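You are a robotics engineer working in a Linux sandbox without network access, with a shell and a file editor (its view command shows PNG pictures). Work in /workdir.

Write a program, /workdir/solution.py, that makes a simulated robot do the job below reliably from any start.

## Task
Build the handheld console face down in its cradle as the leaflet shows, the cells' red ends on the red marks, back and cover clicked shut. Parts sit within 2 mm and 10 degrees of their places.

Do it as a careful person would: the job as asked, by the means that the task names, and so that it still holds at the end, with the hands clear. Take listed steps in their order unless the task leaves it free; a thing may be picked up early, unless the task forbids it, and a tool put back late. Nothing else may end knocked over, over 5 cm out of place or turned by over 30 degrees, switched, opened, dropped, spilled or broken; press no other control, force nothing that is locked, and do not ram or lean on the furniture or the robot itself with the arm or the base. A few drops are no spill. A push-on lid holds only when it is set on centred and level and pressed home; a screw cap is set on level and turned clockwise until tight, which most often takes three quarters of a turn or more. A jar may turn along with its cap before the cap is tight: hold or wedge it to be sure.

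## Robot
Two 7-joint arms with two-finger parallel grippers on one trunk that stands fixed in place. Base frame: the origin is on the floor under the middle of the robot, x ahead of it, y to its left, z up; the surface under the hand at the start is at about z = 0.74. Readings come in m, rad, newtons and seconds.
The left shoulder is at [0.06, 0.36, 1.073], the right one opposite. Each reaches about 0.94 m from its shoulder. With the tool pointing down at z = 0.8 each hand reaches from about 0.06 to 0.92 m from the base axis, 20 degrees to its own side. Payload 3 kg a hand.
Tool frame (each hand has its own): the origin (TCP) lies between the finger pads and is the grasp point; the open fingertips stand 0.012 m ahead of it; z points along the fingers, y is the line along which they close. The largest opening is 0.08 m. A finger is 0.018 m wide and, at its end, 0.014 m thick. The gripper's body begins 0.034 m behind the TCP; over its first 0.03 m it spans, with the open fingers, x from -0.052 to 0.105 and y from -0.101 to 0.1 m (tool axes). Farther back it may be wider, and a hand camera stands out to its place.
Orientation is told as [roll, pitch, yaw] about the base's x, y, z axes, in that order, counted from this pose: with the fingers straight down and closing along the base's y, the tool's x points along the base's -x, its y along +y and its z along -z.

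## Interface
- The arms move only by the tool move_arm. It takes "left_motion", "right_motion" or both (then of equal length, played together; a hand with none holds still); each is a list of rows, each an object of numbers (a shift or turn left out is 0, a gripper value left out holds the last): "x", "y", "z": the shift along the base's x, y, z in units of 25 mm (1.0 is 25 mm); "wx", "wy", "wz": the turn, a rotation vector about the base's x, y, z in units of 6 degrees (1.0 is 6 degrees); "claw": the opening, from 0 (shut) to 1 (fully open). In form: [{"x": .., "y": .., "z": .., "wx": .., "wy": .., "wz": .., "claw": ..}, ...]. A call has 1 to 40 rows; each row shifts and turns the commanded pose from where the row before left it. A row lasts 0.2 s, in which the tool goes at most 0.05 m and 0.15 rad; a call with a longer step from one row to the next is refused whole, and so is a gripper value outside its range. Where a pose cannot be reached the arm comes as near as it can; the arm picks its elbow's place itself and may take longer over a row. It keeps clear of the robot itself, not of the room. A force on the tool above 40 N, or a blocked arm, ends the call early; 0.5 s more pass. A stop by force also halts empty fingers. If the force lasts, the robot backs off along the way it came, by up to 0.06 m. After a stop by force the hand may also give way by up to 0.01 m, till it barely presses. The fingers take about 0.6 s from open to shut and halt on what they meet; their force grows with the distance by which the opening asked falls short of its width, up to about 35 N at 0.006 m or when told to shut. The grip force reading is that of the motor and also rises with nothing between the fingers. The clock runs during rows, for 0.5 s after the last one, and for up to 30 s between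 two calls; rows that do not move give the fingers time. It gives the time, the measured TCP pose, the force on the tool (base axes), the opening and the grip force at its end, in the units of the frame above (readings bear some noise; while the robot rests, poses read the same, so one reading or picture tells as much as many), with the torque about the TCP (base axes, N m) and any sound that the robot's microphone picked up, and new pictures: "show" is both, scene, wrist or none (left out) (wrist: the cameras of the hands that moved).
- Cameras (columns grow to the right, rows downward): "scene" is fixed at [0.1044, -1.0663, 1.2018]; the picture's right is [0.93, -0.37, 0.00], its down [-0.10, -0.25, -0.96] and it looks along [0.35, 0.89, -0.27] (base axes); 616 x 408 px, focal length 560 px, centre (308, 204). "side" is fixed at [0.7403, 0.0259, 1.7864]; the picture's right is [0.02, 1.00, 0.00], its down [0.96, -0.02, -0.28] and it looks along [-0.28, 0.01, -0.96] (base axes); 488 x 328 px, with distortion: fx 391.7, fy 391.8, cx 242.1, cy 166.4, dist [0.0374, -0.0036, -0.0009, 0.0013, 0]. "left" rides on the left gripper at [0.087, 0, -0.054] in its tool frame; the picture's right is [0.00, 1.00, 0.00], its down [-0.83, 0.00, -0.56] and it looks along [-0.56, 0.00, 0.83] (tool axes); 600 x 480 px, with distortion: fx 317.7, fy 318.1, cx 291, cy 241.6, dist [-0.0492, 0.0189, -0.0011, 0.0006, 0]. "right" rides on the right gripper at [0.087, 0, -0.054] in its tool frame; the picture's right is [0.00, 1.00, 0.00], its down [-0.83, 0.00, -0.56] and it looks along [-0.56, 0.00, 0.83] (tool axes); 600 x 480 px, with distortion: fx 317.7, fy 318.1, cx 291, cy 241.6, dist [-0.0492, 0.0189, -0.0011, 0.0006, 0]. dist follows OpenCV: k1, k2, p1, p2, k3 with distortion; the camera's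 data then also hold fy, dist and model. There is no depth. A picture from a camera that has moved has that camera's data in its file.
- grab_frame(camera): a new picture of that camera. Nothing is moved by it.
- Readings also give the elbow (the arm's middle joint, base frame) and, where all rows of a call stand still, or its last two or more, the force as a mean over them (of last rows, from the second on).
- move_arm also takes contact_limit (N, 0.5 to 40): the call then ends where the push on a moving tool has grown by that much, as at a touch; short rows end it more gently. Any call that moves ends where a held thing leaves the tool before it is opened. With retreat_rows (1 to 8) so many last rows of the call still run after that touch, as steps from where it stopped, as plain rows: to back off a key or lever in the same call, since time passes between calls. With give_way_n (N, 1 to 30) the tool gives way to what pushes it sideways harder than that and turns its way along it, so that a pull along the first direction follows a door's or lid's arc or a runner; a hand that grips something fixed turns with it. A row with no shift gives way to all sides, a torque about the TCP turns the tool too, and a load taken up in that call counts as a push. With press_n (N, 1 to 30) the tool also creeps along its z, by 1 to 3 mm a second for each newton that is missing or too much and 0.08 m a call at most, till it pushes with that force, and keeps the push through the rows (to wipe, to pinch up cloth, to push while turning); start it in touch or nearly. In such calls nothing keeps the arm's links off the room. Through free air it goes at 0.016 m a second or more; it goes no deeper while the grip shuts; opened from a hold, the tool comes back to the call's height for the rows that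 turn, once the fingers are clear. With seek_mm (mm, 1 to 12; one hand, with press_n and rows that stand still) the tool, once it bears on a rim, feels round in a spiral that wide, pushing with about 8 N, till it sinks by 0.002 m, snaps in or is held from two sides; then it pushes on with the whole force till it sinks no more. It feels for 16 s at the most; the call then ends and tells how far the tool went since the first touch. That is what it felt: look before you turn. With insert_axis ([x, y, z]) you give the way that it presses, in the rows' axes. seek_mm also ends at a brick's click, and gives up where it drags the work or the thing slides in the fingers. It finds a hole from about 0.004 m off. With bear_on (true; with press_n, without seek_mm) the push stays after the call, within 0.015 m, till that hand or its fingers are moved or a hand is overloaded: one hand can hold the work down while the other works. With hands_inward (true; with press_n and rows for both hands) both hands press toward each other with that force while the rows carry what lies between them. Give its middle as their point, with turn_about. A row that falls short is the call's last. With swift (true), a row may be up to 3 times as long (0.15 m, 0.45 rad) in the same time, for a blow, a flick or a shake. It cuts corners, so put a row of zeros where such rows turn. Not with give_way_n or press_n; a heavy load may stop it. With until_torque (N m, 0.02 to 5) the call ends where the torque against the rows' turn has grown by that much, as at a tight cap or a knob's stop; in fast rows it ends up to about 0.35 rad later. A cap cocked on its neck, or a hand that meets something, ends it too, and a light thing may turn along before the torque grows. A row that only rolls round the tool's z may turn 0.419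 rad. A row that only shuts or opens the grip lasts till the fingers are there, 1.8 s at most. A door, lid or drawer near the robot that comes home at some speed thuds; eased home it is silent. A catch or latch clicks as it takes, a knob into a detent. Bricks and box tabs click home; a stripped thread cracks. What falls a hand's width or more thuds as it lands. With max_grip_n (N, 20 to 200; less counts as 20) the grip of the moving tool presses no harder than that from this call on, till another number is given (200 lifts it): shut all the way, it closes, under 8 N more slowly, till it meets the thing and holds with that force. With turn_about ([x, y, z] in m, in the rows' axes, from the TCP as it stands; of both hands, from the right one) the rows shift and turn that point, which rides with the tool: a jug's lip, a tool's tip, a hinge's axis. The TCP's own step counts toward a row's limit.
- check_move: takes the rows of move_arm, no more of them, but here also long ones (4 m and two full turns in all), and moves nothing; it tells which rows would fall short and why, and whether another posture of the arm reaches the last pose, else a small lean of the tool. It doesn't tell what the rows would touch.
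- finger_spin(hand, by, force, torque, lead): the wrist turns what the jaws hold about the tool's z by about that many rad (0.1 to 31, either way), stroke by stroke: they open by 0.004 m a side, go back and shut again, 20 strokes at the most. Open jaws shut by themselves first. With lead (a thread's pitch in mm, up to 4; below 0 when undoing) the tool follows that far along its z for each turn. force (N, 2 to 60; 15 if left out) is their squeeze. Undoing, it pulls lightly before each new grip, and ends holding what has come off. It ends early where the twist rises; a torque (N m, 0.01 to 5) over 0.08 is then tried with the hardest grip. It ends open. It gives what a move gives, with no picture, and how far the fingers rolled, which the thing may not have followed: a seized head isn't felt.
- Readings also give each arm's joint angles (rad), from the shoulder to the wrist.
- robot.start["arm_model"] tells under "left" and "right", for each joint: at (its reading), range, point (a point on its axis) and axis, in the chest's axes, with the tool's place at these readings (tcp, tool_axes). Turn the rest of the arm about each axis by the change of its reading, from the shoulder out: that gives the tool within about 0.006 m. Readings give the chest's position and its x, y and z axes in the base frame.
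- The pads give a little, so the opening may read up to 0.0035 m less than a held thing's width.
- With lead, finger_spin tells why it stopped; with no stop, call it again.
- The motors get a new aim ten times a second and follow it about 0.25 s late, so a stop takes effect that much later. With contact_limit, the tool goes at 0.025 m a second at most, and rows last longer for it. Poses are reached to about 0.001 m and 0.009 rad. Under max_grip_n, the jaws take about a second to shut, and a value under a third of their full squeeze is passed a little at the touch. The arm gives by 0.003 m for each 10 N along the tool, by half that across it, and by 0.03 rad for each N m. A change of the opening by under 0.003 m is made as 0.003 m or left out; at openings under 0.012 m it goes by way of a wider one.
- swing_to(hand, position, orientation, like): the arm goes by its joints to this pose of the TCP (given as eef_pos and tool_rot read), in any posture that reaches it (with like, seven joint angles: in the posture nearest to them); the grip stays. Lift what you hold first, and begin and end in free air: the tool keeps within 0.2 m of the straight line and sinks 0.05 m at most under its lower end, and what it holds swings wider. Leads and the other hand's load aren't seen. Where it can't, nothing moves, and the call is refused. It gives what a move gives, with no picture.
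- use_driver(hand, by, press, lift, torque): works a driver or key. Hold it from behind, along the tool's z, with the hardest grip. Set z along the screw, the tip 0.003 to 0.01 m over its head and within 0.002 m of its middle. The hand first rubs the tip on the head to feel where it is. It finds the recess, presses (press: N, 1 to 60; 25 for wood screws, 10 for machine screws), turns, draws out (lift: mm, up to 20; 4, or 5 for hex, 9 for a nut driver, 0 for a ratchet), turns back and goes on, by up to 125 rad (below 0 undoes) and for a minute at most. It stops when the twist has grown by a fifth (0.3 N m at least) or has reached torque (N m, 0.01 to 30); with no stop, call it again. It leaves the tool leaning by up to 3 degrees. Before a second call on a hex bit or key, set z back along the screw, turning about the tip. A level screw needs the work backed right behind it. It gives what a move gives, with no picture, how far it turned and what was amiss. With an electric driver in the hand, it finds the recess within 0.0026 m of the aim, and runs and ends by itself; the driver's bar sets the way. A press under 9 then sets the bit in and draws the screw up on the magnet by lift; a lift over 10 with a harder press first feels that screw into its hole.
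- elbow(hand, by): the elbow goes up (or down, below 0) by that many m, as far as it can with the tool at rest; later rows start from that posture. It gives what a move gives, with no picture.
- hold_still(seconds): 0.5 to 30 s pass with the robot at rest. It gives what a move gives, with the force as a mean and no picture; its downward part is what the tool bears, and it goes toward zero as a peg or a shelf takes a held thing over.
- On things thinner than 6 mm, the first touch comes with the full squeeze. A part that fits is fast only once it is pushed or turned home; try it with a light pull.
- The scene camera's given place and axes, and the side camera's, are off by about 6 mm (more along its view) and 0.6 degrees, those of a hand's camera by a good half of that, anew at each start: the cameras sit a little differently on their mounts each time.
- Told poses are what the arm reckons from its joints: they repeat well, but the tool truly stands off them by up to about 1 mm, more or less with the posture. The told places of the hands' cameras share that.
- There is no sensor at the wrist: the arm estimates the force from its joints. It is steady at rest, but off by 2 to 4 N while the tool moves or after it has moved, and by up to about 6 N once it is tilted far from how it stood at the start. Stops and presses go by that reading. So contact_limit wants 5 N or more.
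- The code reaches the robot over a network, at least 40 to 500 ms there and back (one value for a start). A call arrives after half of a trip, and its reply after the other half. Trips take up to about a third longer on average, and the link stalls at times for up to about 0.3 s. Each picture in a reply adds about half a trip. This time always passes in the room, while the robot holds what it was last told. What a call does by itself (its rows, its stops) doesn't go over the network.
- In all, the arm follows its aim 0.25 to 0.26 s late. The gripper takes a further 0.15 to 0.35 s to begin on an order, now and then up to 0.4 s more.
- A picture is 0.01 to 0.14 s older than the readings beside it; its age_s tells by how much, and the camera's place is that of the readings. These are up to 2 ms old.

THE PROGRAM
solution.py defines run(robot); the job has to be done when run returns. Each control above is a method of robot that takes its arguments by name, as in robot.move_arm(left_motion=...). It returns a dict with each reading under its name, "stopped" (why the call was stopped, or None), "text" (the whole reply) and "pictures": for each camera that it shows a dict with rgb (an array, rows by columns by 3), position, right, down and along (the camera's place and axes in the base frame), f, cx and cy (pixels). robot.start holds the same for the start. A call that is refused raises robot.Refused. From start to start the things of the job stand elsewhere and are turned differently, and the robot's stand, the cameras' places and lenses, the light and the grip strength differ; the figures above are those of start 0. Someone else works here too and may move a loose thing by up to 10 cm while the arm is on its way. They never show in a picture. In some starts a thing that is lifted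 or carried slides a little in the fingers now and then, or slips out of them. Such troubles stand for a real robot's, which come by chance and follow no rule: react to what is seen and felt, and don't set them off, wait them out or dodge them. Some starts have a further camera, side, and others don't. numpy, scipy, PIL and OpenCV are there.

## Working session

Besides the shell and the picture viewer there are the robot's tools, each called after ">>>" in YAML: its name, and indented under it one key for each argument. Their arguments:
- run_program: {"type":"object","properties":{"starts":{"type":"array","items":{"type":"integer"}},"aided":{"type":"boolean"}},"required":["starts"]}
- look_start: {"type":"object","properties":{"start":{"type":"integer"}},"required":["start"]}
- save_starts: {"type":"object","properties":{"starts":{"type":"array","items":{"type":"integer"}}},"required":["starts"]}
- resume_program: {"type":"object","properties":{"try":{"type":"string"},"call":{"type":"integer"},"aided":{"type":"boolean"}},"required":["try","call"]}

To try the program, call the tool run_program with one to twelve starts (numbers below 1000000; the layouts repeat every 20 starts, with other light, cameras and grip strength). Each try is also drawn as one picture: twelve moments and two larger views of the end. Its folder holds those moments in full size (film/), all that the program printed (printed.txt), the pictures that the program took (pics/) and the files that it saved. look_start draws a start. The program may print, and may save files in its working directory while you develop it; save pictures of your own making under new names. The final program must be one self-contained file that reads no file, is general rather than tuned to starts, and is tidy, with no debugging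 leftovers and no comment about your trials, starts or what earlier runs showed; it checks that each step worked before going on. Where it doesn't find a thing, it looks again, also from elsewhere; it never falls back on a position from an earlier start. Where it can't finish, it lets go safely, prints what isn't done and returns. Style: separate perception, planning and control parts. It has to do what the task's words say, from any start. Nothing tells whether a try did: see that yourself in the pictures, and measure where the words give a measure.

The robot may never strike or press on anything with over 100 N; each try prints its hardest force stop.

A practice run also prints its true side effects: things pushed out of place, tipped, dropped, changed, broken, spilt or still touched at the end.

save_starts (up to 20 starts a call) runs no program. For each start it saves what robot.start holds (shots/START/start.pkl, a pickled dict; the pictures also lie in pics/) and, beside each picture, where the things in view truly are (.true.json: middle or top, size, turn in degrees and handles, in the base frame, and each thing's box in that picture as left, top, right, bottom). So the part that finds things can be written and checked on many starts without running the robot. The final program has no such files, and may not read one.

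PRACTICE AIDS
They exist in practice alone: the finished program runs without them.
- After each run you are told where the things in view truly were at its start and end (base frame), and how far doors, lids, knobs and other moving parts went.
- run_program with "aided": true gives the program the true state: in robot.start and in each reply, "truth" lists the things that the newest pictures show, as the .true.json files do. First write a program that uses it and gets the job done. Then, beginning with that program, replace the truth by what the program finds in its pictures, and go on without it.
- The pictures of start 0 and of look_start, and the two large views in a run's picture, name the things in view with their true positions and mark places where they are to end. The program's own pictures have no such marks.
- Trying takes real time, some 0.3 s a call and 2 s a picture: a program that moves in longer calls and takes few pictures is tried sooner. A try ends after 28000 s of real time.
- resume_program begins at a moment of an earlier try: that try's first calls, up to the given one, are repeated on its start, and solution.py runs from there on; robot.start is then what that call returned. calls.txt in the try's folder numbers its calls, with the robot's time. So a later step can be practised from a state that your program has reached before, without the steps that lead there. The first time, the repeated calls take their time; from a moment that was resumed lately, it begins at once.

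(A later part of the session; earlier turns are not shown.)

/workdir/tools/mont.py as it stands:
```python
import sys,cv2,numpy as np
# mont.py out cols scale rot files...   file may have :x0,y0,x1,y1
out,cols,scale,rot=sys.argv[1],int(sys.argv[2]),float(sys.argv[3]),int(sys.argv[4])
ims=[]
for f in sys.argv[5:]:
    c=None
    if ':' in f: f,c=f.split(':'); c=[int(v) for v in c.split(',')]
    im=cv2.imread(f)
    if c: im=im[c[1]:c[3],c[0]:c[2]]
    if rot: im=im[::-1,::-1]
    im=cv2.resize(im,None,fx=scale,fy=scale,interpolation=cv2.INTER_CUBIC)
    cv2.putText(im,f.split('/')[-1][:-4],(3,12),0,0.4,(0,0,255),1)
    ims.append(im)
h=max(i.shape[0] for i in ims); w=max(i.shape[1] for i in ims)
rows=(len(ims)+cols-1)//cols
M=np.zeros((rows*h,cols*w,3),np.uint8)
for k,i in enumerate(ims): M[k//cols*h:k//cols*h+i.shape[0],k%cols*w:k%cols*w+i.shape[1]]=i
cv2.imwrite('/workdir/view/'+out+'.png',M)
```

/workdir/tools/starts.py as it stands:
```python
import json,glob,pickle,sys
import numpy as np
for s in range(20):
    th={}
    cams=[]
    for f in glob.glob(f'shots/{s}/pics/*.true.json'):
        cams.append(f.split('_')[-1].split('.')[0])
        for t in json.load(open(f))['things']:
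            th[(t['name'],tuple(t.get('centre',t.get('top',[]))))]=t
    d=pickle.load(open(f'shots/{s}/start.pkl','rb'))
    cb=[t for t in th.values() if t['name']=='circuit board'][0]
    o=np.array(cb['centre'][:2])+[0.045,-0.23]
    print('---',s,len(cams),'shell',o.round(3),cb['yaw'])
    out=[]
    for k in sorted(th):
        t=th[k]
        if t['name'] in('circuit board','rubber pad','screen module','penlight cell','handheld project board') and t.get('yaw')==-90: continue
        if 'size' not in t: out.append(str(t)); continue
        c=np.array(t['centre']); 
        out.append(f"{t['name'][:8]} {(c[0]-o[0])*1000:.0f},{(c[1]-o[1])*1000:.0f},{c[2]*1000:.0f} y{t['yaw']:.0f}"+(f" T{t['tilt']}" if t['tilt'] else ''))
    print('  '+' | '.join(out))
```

```bash
cd /workdir; python3 tools/starts.py; ls view; ls runs/*/ | head -80; cat shots/5/pics/000_right.true.json | head -c 2500
```

```text
--- 0 4 shell [0.637 0.091] -90.0
  back she 60,230,765 y-90 | cell cov -152,341,763 y68 | cross ke -95,81,759 y98 | front sh 0,0,770 y-90 | loudspea 78,-341,758 y-80 | round ke -101,-82,759 y164 | round ke -51,-336,759 y-174 | shoulder -103,-359,759 y-109 | shoulder -21,-383,745 y-167 | start ke -172,-151,759 y94
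--- 1 4 shell [ 0.687 -0.059] -90.0
  back she 92,291,765 y13 | cell cov -170,333,763 y-117 | cross ke -175,-337,759 y-167 | loudspea 144,-299,744 y104 T180 | round ke -116,-333,759 y82 | round ke -71,19,759 y13 | shoulder -117,-245,759 y51 | shoulder -88,-45,759 y80 | start ke -80,-90,759 y141
--- 2 4 shell [0.737 0.141] -90.0
  back she 88,313,765 y81 | cell cov -176,283,763 y63 | cross ke -61,-383,745 y-102 | loudspea 122,-235,758 y-139 | round ke -197,-192,745 y-125 | round ke -155,36,759 y89 | shoulder -98,-329,759 y-50 | shoulder -90,-34,759 y-154 | start ke -177,-326,759 y-1
--- 3 4 shell [0.587 0.041] -90.0
  back she 76,328,765 y95 | cell cov -181,344,757 y56 T24 | cross ke -76,-8,759 y-160 | loudspea 116,-300,758 y7 | {'name': 'patch lead', 'centre': [0.455, -0.456, 0.743], 'corners': [[0.398, -0.44, 0.742], [0.396, -0.473, 0.742], [0.527, -0.477, 0.746], [0.527, -0.435, 0.746]], 'top_z': 0.746} | phono pl -39,-476,746 y-90 T90 | round ke -45,-108,759 y14 | shoulder -196,-207,753 y-171 T33 | shoulder -132,-374,745 y0 | start ke -195,-326,744 y85 T74
--- 4 4 shell [ 0.637 -0.009] -90.0
  back she 60,230,765 y-90 | cell cov -49,365,761 y166 T27 | cross ke -175,-27,759 y87 | front sh 0,0,770 y-90 | loudspea 60,-346,758 y104 | round ke -138,-135,759 y165 | round ke -93,-130,759 y67 | shoulder -113,-235,759 y94 | shoulder -67,-388,745 y148 | start ke -33,-132,759 y162
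--- 5 4 shell [ 0.587 -0.009] -90.0
  back she 60,230,765 y-90 | cell cov -167,357,761 y-29 T19 | cross ke -183,-88,759 y-27 | front sh -0,0,770 y-90 | loudspea 103,-102,758 y-167 | round ke -163,-159,759 y-1 | round ke -86,6,759 y59 | shoulder -120,-88,759 y93 | shoulder -79,124,759 y-2 | start ke -120,-380,745 y116
--- 6 4 shell [0.587 0.091] -90.0
  back she 60,230,765 y-90 | cell cov -102,359,763 y-138 | cross ke -182,-146,759 y115 | front sh -0,0,770 y-90 | loudspea 149,-330,748 y-104 T113 | round ke -137,23,759 y-173 | round ke -112,98,759 y-98 | shoulder -111,-380,745 y-178 T180 | shoulder -110,-277,759 y-123 | start ke -77,-65,759 y131
--- 7 4 shell [ 0.687 -0.009] -90.0
  back she 88,317,765 y-7 | cell cov -172,260,763 y-148 | cross ke -98,26,759 y103 | front sh 0,0,770 y-90 | loudspea 78,21,758 y-77 | round ke -173,-63,759 y-157 | round ke -90,98,759 y-21 | shoulder -174,-323,759 y41 | shoulder -85,-115,759 y9 | start ke -139,-375,744 y-168 T74
--- 8 4 shell [0.637 0.041] -90.0
  back she 69,321,765 y104 | cell cov -58,369,759 y-7 T26 | cross ke -194,-114,751 y-87 T51 | front sh 0,-0,770 y-90 | loudspea 83,-337,758 y81 | round ke -109,-61,759 y158 | round ke -72,91,759 y-105 | shoulder -209,96,745 y-82 T180 | shoulder -52,-221,759 y-172 | start ke -157,-372,744 y-41 T74
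--- 9 4 shell [0.587 0.091] -90.0
  back she 60,230,765 y-90 | cell cov -137,257,763 y136 | cross ke -180,-54,759 y176 | loudspea 103,-327,758 y96 | phono pl -39,-476,746 y-90 T90 | round ke -182,111,759 y-35 | round ke -136,-123,759 y-23 | shoulder -192,-336,754 y168 T52 | shoulder -122,-44,759 y-137 | start ke -70,-249,759 y-104
--- 10 4 shell [0.587 0.091] -90.0
  back she 60,230,765 y-90 | cell cov -149,303,763 y83 | cross ke -112,-348,759 y-127 | front sh -0,0,770 y-90 | loudspea 120,-370,744 y-9 | round ke -170,-53,759 y170 | round ke -97,-53,759 y-70 | shoulder -193,-155,744 y89 T90 | shoulder -29,-388,745 y-3 | start ke -71,-119,759 y-124
--- 11 4 shell [ 0.737 -0.059] -90.0
  back she 88,292,765 y158 | cell cov -197,265,759 y115 T19 | cross ke -160,-95,759 y-109 | loudspea 36,-125,758 y-65 | {'name': 'patch lead', 'centre': [0.605, -0.556, 0.743], 'corners': [[0.548, -0.54, 0.742], [0.547, -0.573, 0.742], [0.677, -0.577, 0.746], [0.677, -0.535, 0.746]], 'top_z': 0.746} | round ke -172,-38,759 y14 | round ke -87,-92,759 y29 | shoulder -172,93,759 y-104 | shoulder -73,-262,759 y37 | start ke -190,-284,744 y-90 T74
--- 12 4 shell [ 0.687 -0.009] -90.0
  back she 68,229,765 y-90 | cell cov -199,172,759 y161 T17 | cross ke -199,0,745 y-169 | front sh 0,0,770 y-90 | loudspea 31,-386,744 y-20 | round ke -111,-137,759 y144 | round ke -86,-356,759 y101 | shoulder -208,-351,744 y94 T90 | shoulder -123,-325,759 y-173 | start ke -100,-58,759 y-133
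--- 13 4 shell [0.737 0.091] -90.0
  back she 48,223,765 y-88 | cell cov -86,342,763 y-169 | cross ke -203,-1,745 y85 | loudspea 62,-349,758 y-166 | phono pl -38,-476,746 y-90 T90 | round ke -142,-158,759 y59 | round ke -67,-326,759 y112 | shoulder -198,-258,745 y71 | shoulder -81,-29,759 y80 | start ke -182,-151,759 y-42
--- 14 4 shell [0.587 0.041] -90.0
  back she 49,295,765 y-97 | cell cov -192,247,761 y152 T19 | cross ke -96,91,759 y118 | loudspea 104,-303,758 y-69 | phono pl -39,-476,746 y-90 T90 | round ke -176,-213,759 y-88 | round ke -153,-50,759 y-100 | shoulder -174,26,759 y27 | shoulder -107,-91,759 y93 | start ke -101,-375,744 y177 T74
--- 15 4 shell [ 0.537 -0.009] -90.0
  back she 60,230,765 y-90 | cell cov -140,359,763 y0 | cross ke 139,-280,745 y-17 | loudspea 29,-126,758 y91 | phono pl -39,-476,746 y-90 T90 | round ke -96,144,759 y-179 | round ke -40,136,759 y107 | shoulder -154,-46,759 y6 | shoulder -97,-376,744 y-52 T90 | start ke -92,2,759 y100
--- 16 4 shell [0.737 0.041] -90.0
  back she 84,285,765 y-4 | cell cov -59,355,763 y35 | cross ke -166,-337,759 y-28 | loudspea 76,-370,744 y14 | {'name': 'patch lead', 'centre': [0.605, -0.456, 0.743], 'corners': [[0.548, -0.44, 0.742], [0.546, -0.473, 0.742], [0.677, -0.477, 0.746], [0.677, -0.435, 0.746]], 'top_z': 0.746} | round ke -184,-31,759 y123 | round ke -113,-232,759 y133 | shoulder -111,-97,759 y-82 | shoulder -78,-18,759 y-72 | start ke -74,-248,759 y-117
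--- 17 4 shell [0.637 0.091] -90.0
  back she 60,230,765 y-90 | cell cov -164,274,763 y167 | cross ke -131,-119,759 y140 | front sh 0,0,770 y-90 | loudspea -14,-356,758 y52 | round ke -178,188,759 y55 | round ke -172,218,759 y-32 | shoulder -202,-366,744 y175 T90 | shoulder -125,33,759 y-46 | start ke -128,-301,759 y-57
--- 18 4 shell [0.637 0.091] -90.0
  back she 99,318,765 y58 | cell cov -194,357,756 y-126 T20 | cross ke -192,-282,752 y-2 T65 | front sh 0,0,770 y-90 | loudspea 13,-377,748 y171 T113 | round ke -171,-355,759 y93 | round ke -72,-218,759 y-167 | shoulder -199,-170,748 y173 T90 | shoulder -103,-350,759 y-33 | start ke -111,-313,759 y149
--- 19 4 shell [ 0.637 -0.059] -90.0
  back she 60,230,765 y-90 | cell cov -186,340,762 y138 T20 | cross ke -156,-133,759 y-146 | front sh 0,0,770 y-90 | loudspea -20,-115,758 y-154 | round ke -170,123,759 y150 | round ke -74,-107,759 y-40 | shoulder -125,-305,759 y88 | shoulder -58,-216,759 y-3 | start ke -69,0,759 y-118
a.png
b.png
st0.png
st12.png
st16.png
st4.png
st8.png
runs/002_start0/:
calls.txt
film
film.png
pics
printed.txt
solution.py

runs/003_start10/:
calls.txt
film
film.png
pics
printed.txt
solution.py

runs/004_start10/:
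calls.txt
film
film.png
log.pkl
pics
printed.txt
solution.py

runs/005_start10/:
calls.txt
film
film.png
log.pkl
pics
printed.txt
solution.py

runs/006_start10/:
calls.txt
film
film.png
pics
printed.txt
solution.py

runs/007_start10/:
cal_left.pkl
cal_right.pkl
calls.txt
film
film.png
pics
printed.txt
solution.py

runs/008_start5/:
cal_right.pkl
calls.txt
film
film.png
pics
printed.txt
snap.png
solution.py

runs/009_start5/:
calls.txt
film
film.png
pics
printed.txt
solution.py

runs/010_start5/:
calls.txt
film
film.png
log.pkl
pics
printed.txt
snap.png
solution.py
{"time_s": 0.0, "things": [{"name": "cross key", "centre": [0.404, -0.097, 0.759], "size": [0.028, 0.028, 0.01], "yaw": -27.0, "tilt": 0, "foot_top_z": [0.754, 0.764], "box": [485, 48, 513, 77]}, {"name": "round key", "centre": [0.424, -0.168, 0.759], "size": [0.013, 0.013, 0.01], "yaw": -1.0, "tilt": 0, "foot_top_z": [0.754, 0.764], "box": [424, 76, 438, 89]}, {"name": "round key", "centre": [0.501, -0.003, 0.759], "size": [0.013, 0.013, 0.01], "yaw": 59.0, "tilt": 0, "foot_top_z": [0.754, 0.764], "box": [536, 145, 551, 156]}, {"name": "start key strip", "centre": [0.467, -0.389, 0.745], "size": [0.032, 0.009, 0.01], "yaw": 116.0, "tilt": 0, "foot_top_z": [0.74, 0.75], "box": [226, 109, 253, 127]}, {"name": "shoulder key", "centre": [0.508, 0.115, 0.759], "size": [0.031, 0.009, 0.01], "yaw": -2.0, "tilt": 0, "foot_top_z": [0.754, 0.764]}, {"name": "shoulder key", "centre": [0.467, -0.097, 0.759], "size": [0.031, 0.009, 0.01], "yaw": 93.0, "tilt": 0, "foot_top_z": [0.754, 0.764], "box": [465, 116, 493, 127]}, {"name": "rubber pad", "centre": [0.572, -0.189, 0.764], "size": [0.034, 0.033, 0.004], "yaw": -90.0, "tilt": 0, "foot_top_z": [0.762, 0.766], "box": [376, 189, 405, 212]}, {"name": "rubber pad", "centre":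 [0.572, -0.289, 0.764], "size": [0.034, 0.033, 0.004], "yaw": -90.0, "tilt": 0, "foot_top_z": [0.762, 0.766], "box": [305, 189, 331, 212]}, {"name": "screen module", "centre": [0.657, -0.199, 0.764], "size": [0.062, 0.044, 0.006], "yaw": -90.0, "tilt": 0, "foot_top_z": [0.761, 0.767], "box": [353, 238, 398, 264]}, {"name": "loudspeaker", "centre": [0.69, -0.111, 0.758], "size": [0.018, 0.018, 0.008], "yaw": -167.0, "tilt": 0, "foot_top_z": [0.754, 0.762], "box": [419, 260, 430, 270]}, {"name": "circuit board", "centre": [0.542, 0.221, 0.767], "size": [0.144, 0.062, 0.009], "yaw": -90.0, "tilt": 0, "foot_top_z": [0.763, 0.772]}, {"name": "back shell", "centre": [0.647, 0.221, 0.765], "size": [0.16, 0.08, 0.023], "yaw": -90.0, "tilt": 0, "foot_top_z": [0.754, 0.777], "box": [577, 220, 604, 265]}, {"name": "penlight cell", "centre": [0.446, 0.166, 0.766], "size": [0.05, 0.014, 0.014], "yaw": -90.0, "tilt": 6, "foot_top_z": [0.758, 0.774]}, {"name": "penlight cell", "centre": [0.446, 0.076, 0.766], "size": [0.05, 0.014, 0.014], "yaw": -90.0, "tilt": 6, "foot_top_z": [0.758, 0.774]}, {"name": "cell cover", "centre": [0.42, 0.348, 0.761], "size": [0.064, 0.044, 0.018], "yaw": -29.0, "tilt": 19, "foot_top_z": [0.74, 0.782]}, {"name": "front shell", "centre
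```

View /workdir/runs/008_start5/snap.png

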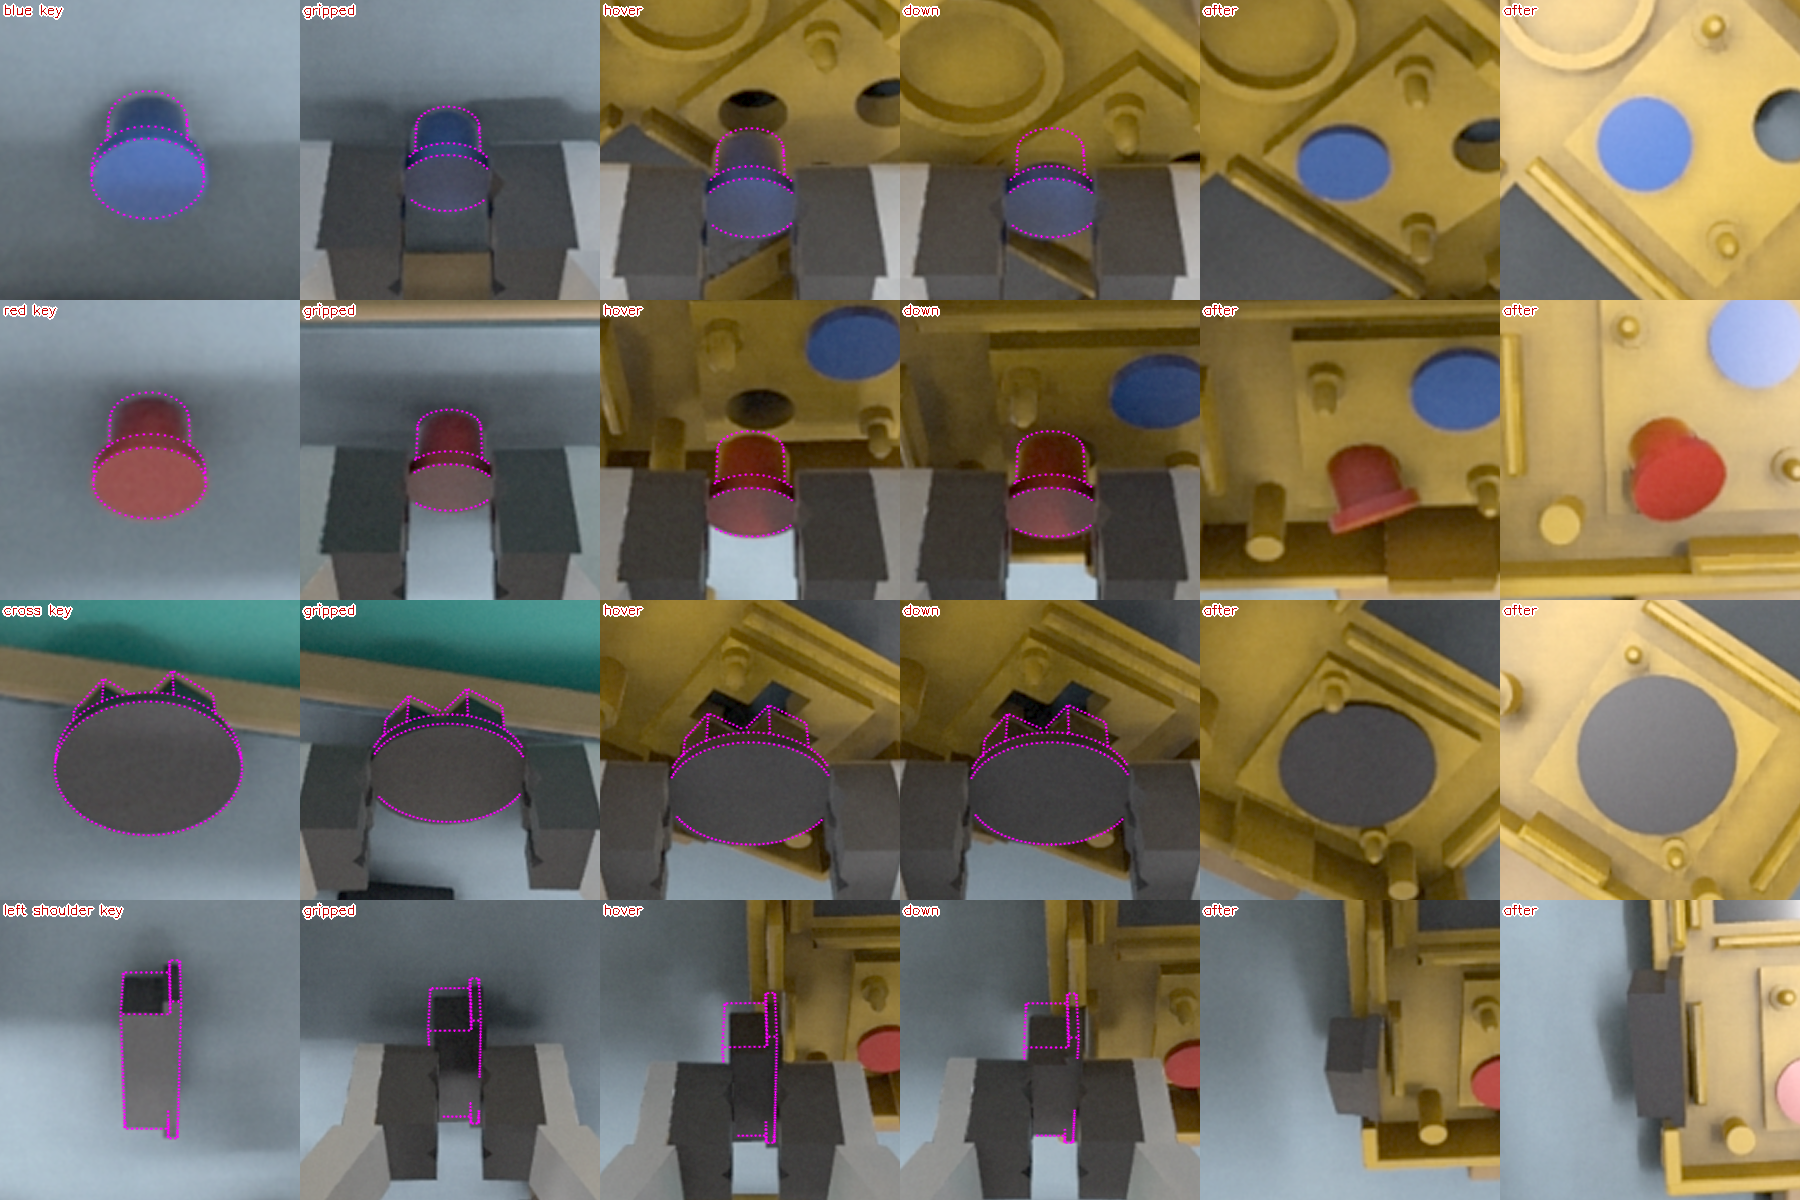

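View /workdir/start0/pics/000_side.png

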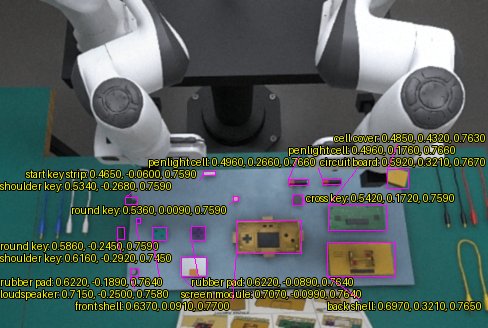

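```bash
cd /workdir; ls runs/00[3-7]*/pics | head -150; ls runs/008_start5/pics | wc -l
```

```text
runs/003_start10/pics:
000_left.json
000_left.png
000_right.json
000_right.png
000_scene.json
000_scene.png
000_side.json
000_side.png
003_left.json
003_left.png
005_left.json
005_left.png
006_left.json
006_left.png
007_left.json
007_left.png
009_left.json
009_left.png
010_left.json
010_left.png
011_left.json
011_left.png
013_left.json
013_left.png
015_left.json
015_left.png
017_left.json
017_left.png
018_left.json
018_left.png
019_left.json
019_left.png
021_left.json
021_left.png
022_left.json
022_left.png
023_left.json
023_left.png
024_left.json
024_left.png
027_left.json
027_left.png
029_left.json
029_left.png
032_left.json
032_left.png
033_left.json
033_left.png
038_left.json
038_left.png
039_left.json
039_left.png

runs/004_start10/pics:
000_left.json
000_left.png
000_right.json
000_right.png
000_scene.json
000_scene.png
000_side.json
000_side.png
004_right.json
004_right.png
005_right.json
005_right.png
006_right.json
006_right.png
008_right.json
008_right.png
009_right.json
009_right.png
011_right.json
011_right.png
012_right.json
012_right.png
014_right.json
014_right.png
015_right.json
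015_right.png
017_right.json
017_right.png
018_right.json
018_right.png
020_right.json
020_right.png
021_right.json
021_right.png
022_right.json
022_right.png
024_right.json
024_right.png
027_right.json
027_right.png
028_right.json
028_right.png
030_right.json
030_right.png
031_right.json
031_right.png
033_right.json
033_right.png
034_right.json
034_right.png
036_right.json
036_right.png
037_right.json
037_right.png
039_right.json
039_right.png
040_right.json
040_right.png
042_right.json
042_right.png
043_right.json
043_right.png
044_right.json
044_right.png
046_right.json
046_right.png
047_right.json
047_right.png
049_right.json
049_right.png
050_right.json
050_right.png
052_right.json
052_right.png
053_right.json
053_right.png
055_right.json
055_right.png
059_left.json
059_left.png
060_left.json
060_left.png
061_left.json
061_left.png
064_left.json
064_left.png
066_left.json
066_left.png
067_left.json
067_left.png
068_left.json
068_left.png
070_left.json
070_left.png
071_left.json
86
```

```bash
cd /workdir; python3 tools/mont.py a 6 0.5 1 $(ls runs/003_start10/pics/0*_left.png | tail -n +2) ; python3 tools/mont.py b 8 0.38 1 $(ls runs/004_start10/pics/0*_{right,left}.png | tail -n +2 | head -64)
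```

```text
(no output)
```

View /workdir/view/a.png

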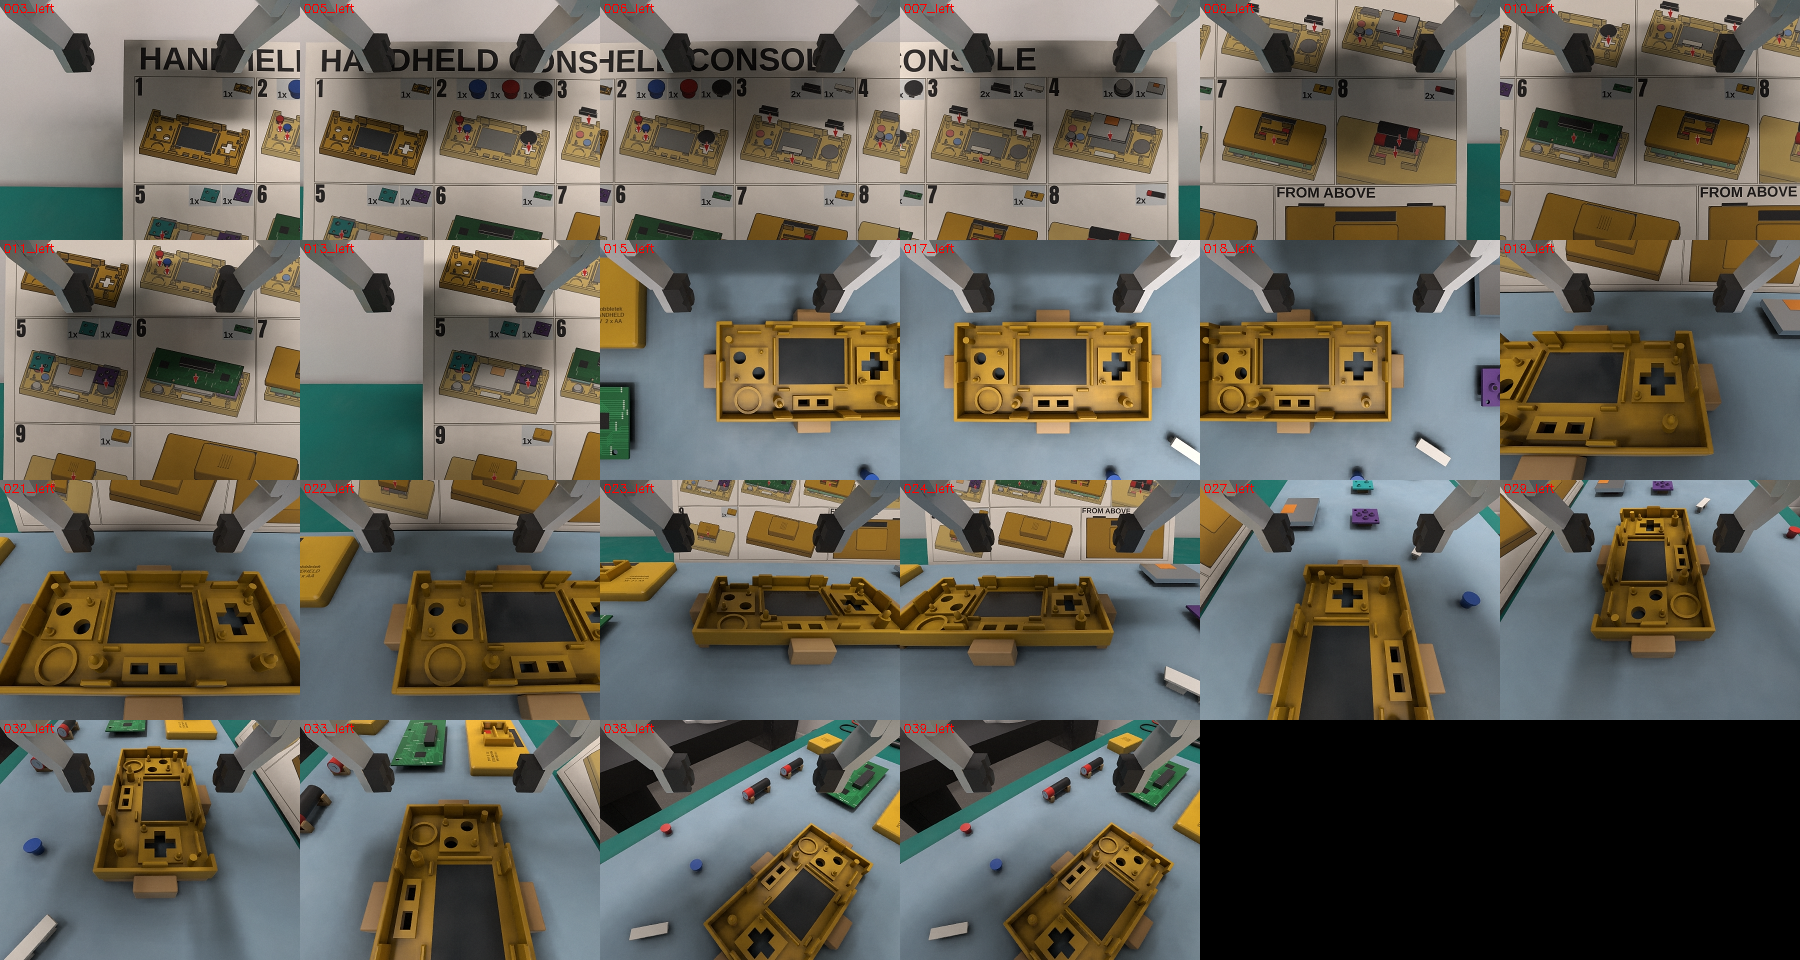

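View /workdir/view/b.png

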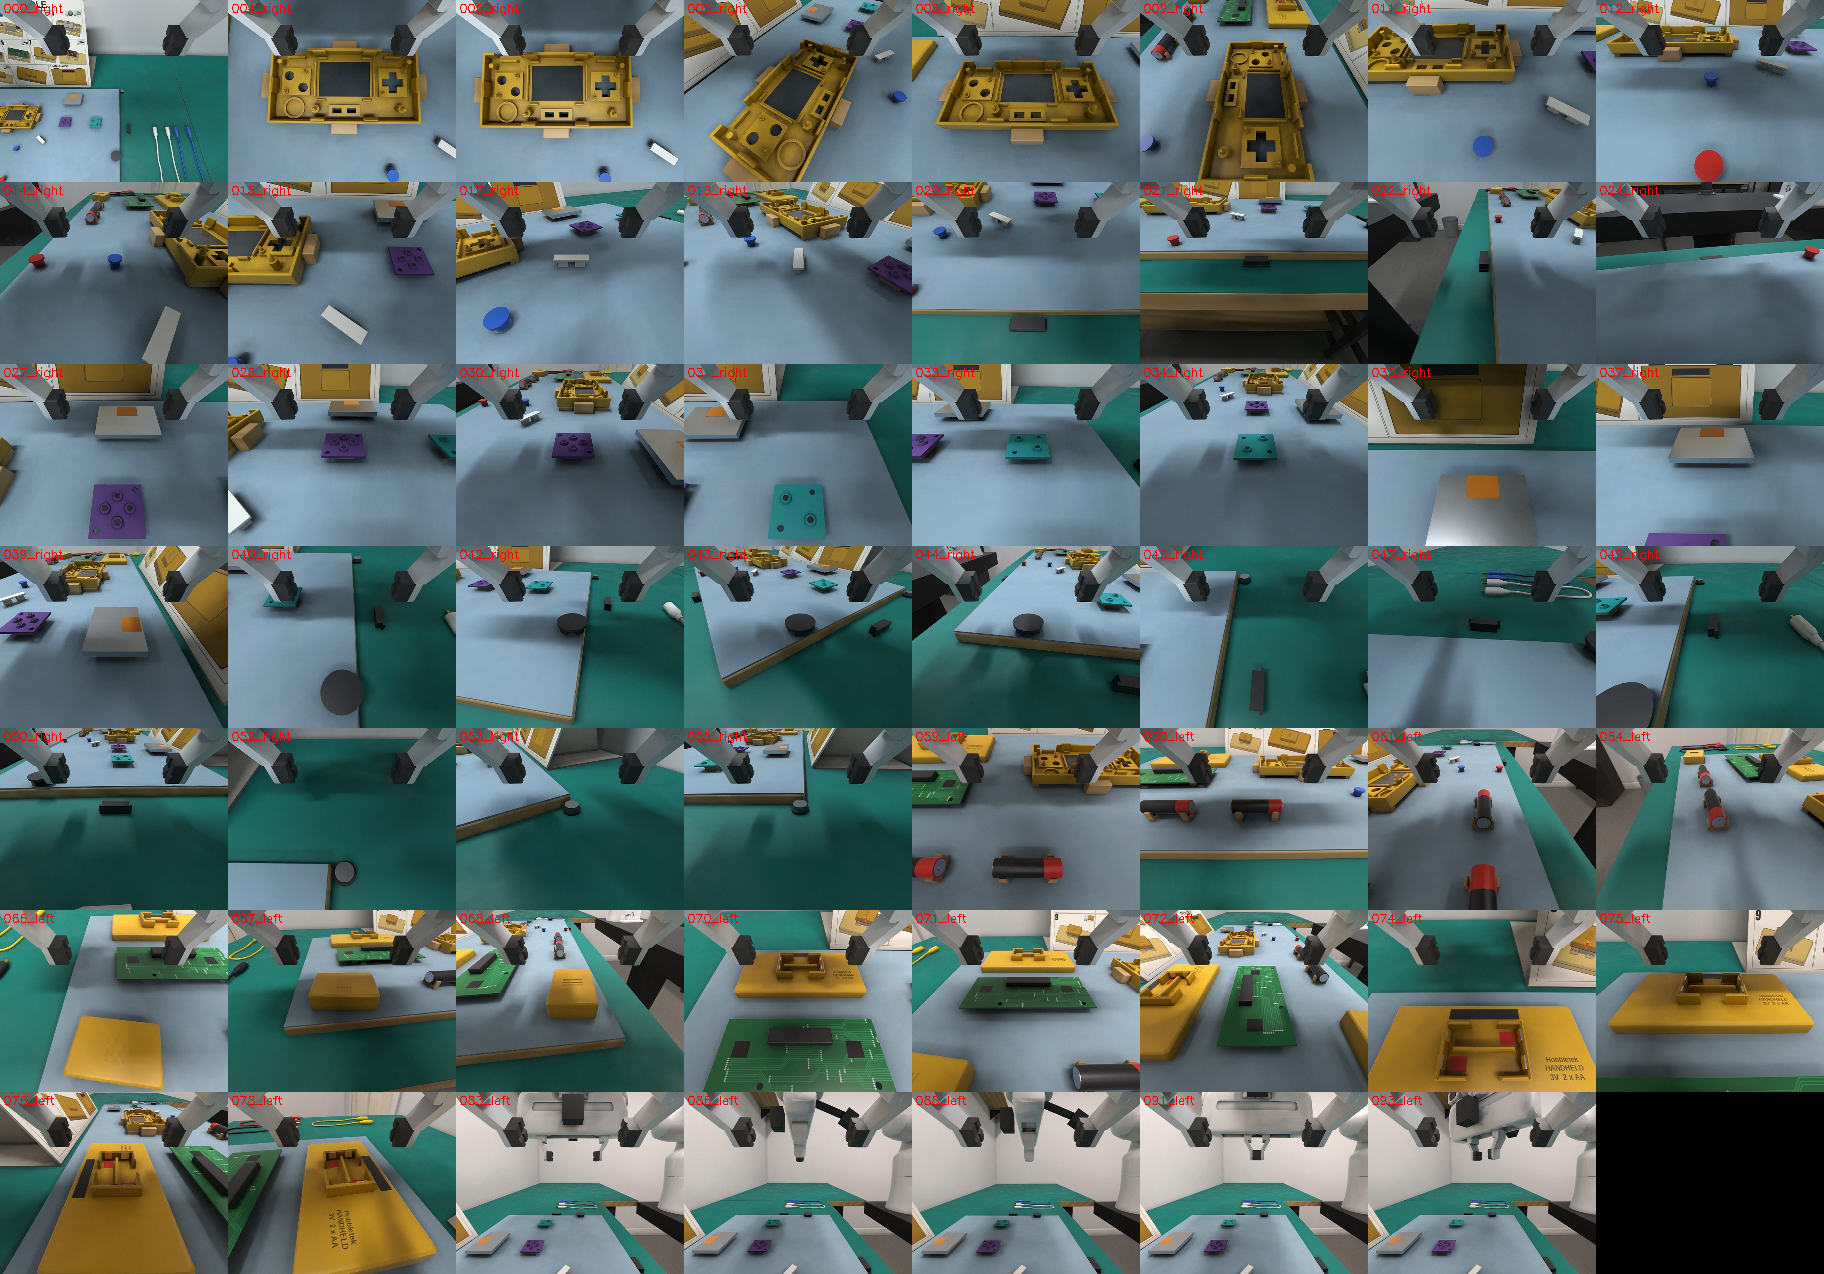

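```bash
cd /workdir; P=runs/003_start10/pics; python3 - <<'E'
import cv2,numpy as np
P='runs/003_start10/pics/'
def crop(f,x0,y0,x1,y1,k):
    im=cv2.imread(P+f)[::-1,::-1][y0:y1,x0:x1]
    im=cv2.resize(im,None,fx=k,fy=k,interpolation=cv2.INTER_CUBIC)
    return np.clip(255*(im/200.)**0.7,0,255).astype(np.uint8)
a=crop('007_left.png',40,170,540,370,3)
b=crop('021_left.png',50,160,550,300,3)
c=crop('009_left.png',150,360,550,480,3.75)
cv2.imwrite('view/a.png',np.vstack([a,b,c]))
E
```

```text
(no output)
```

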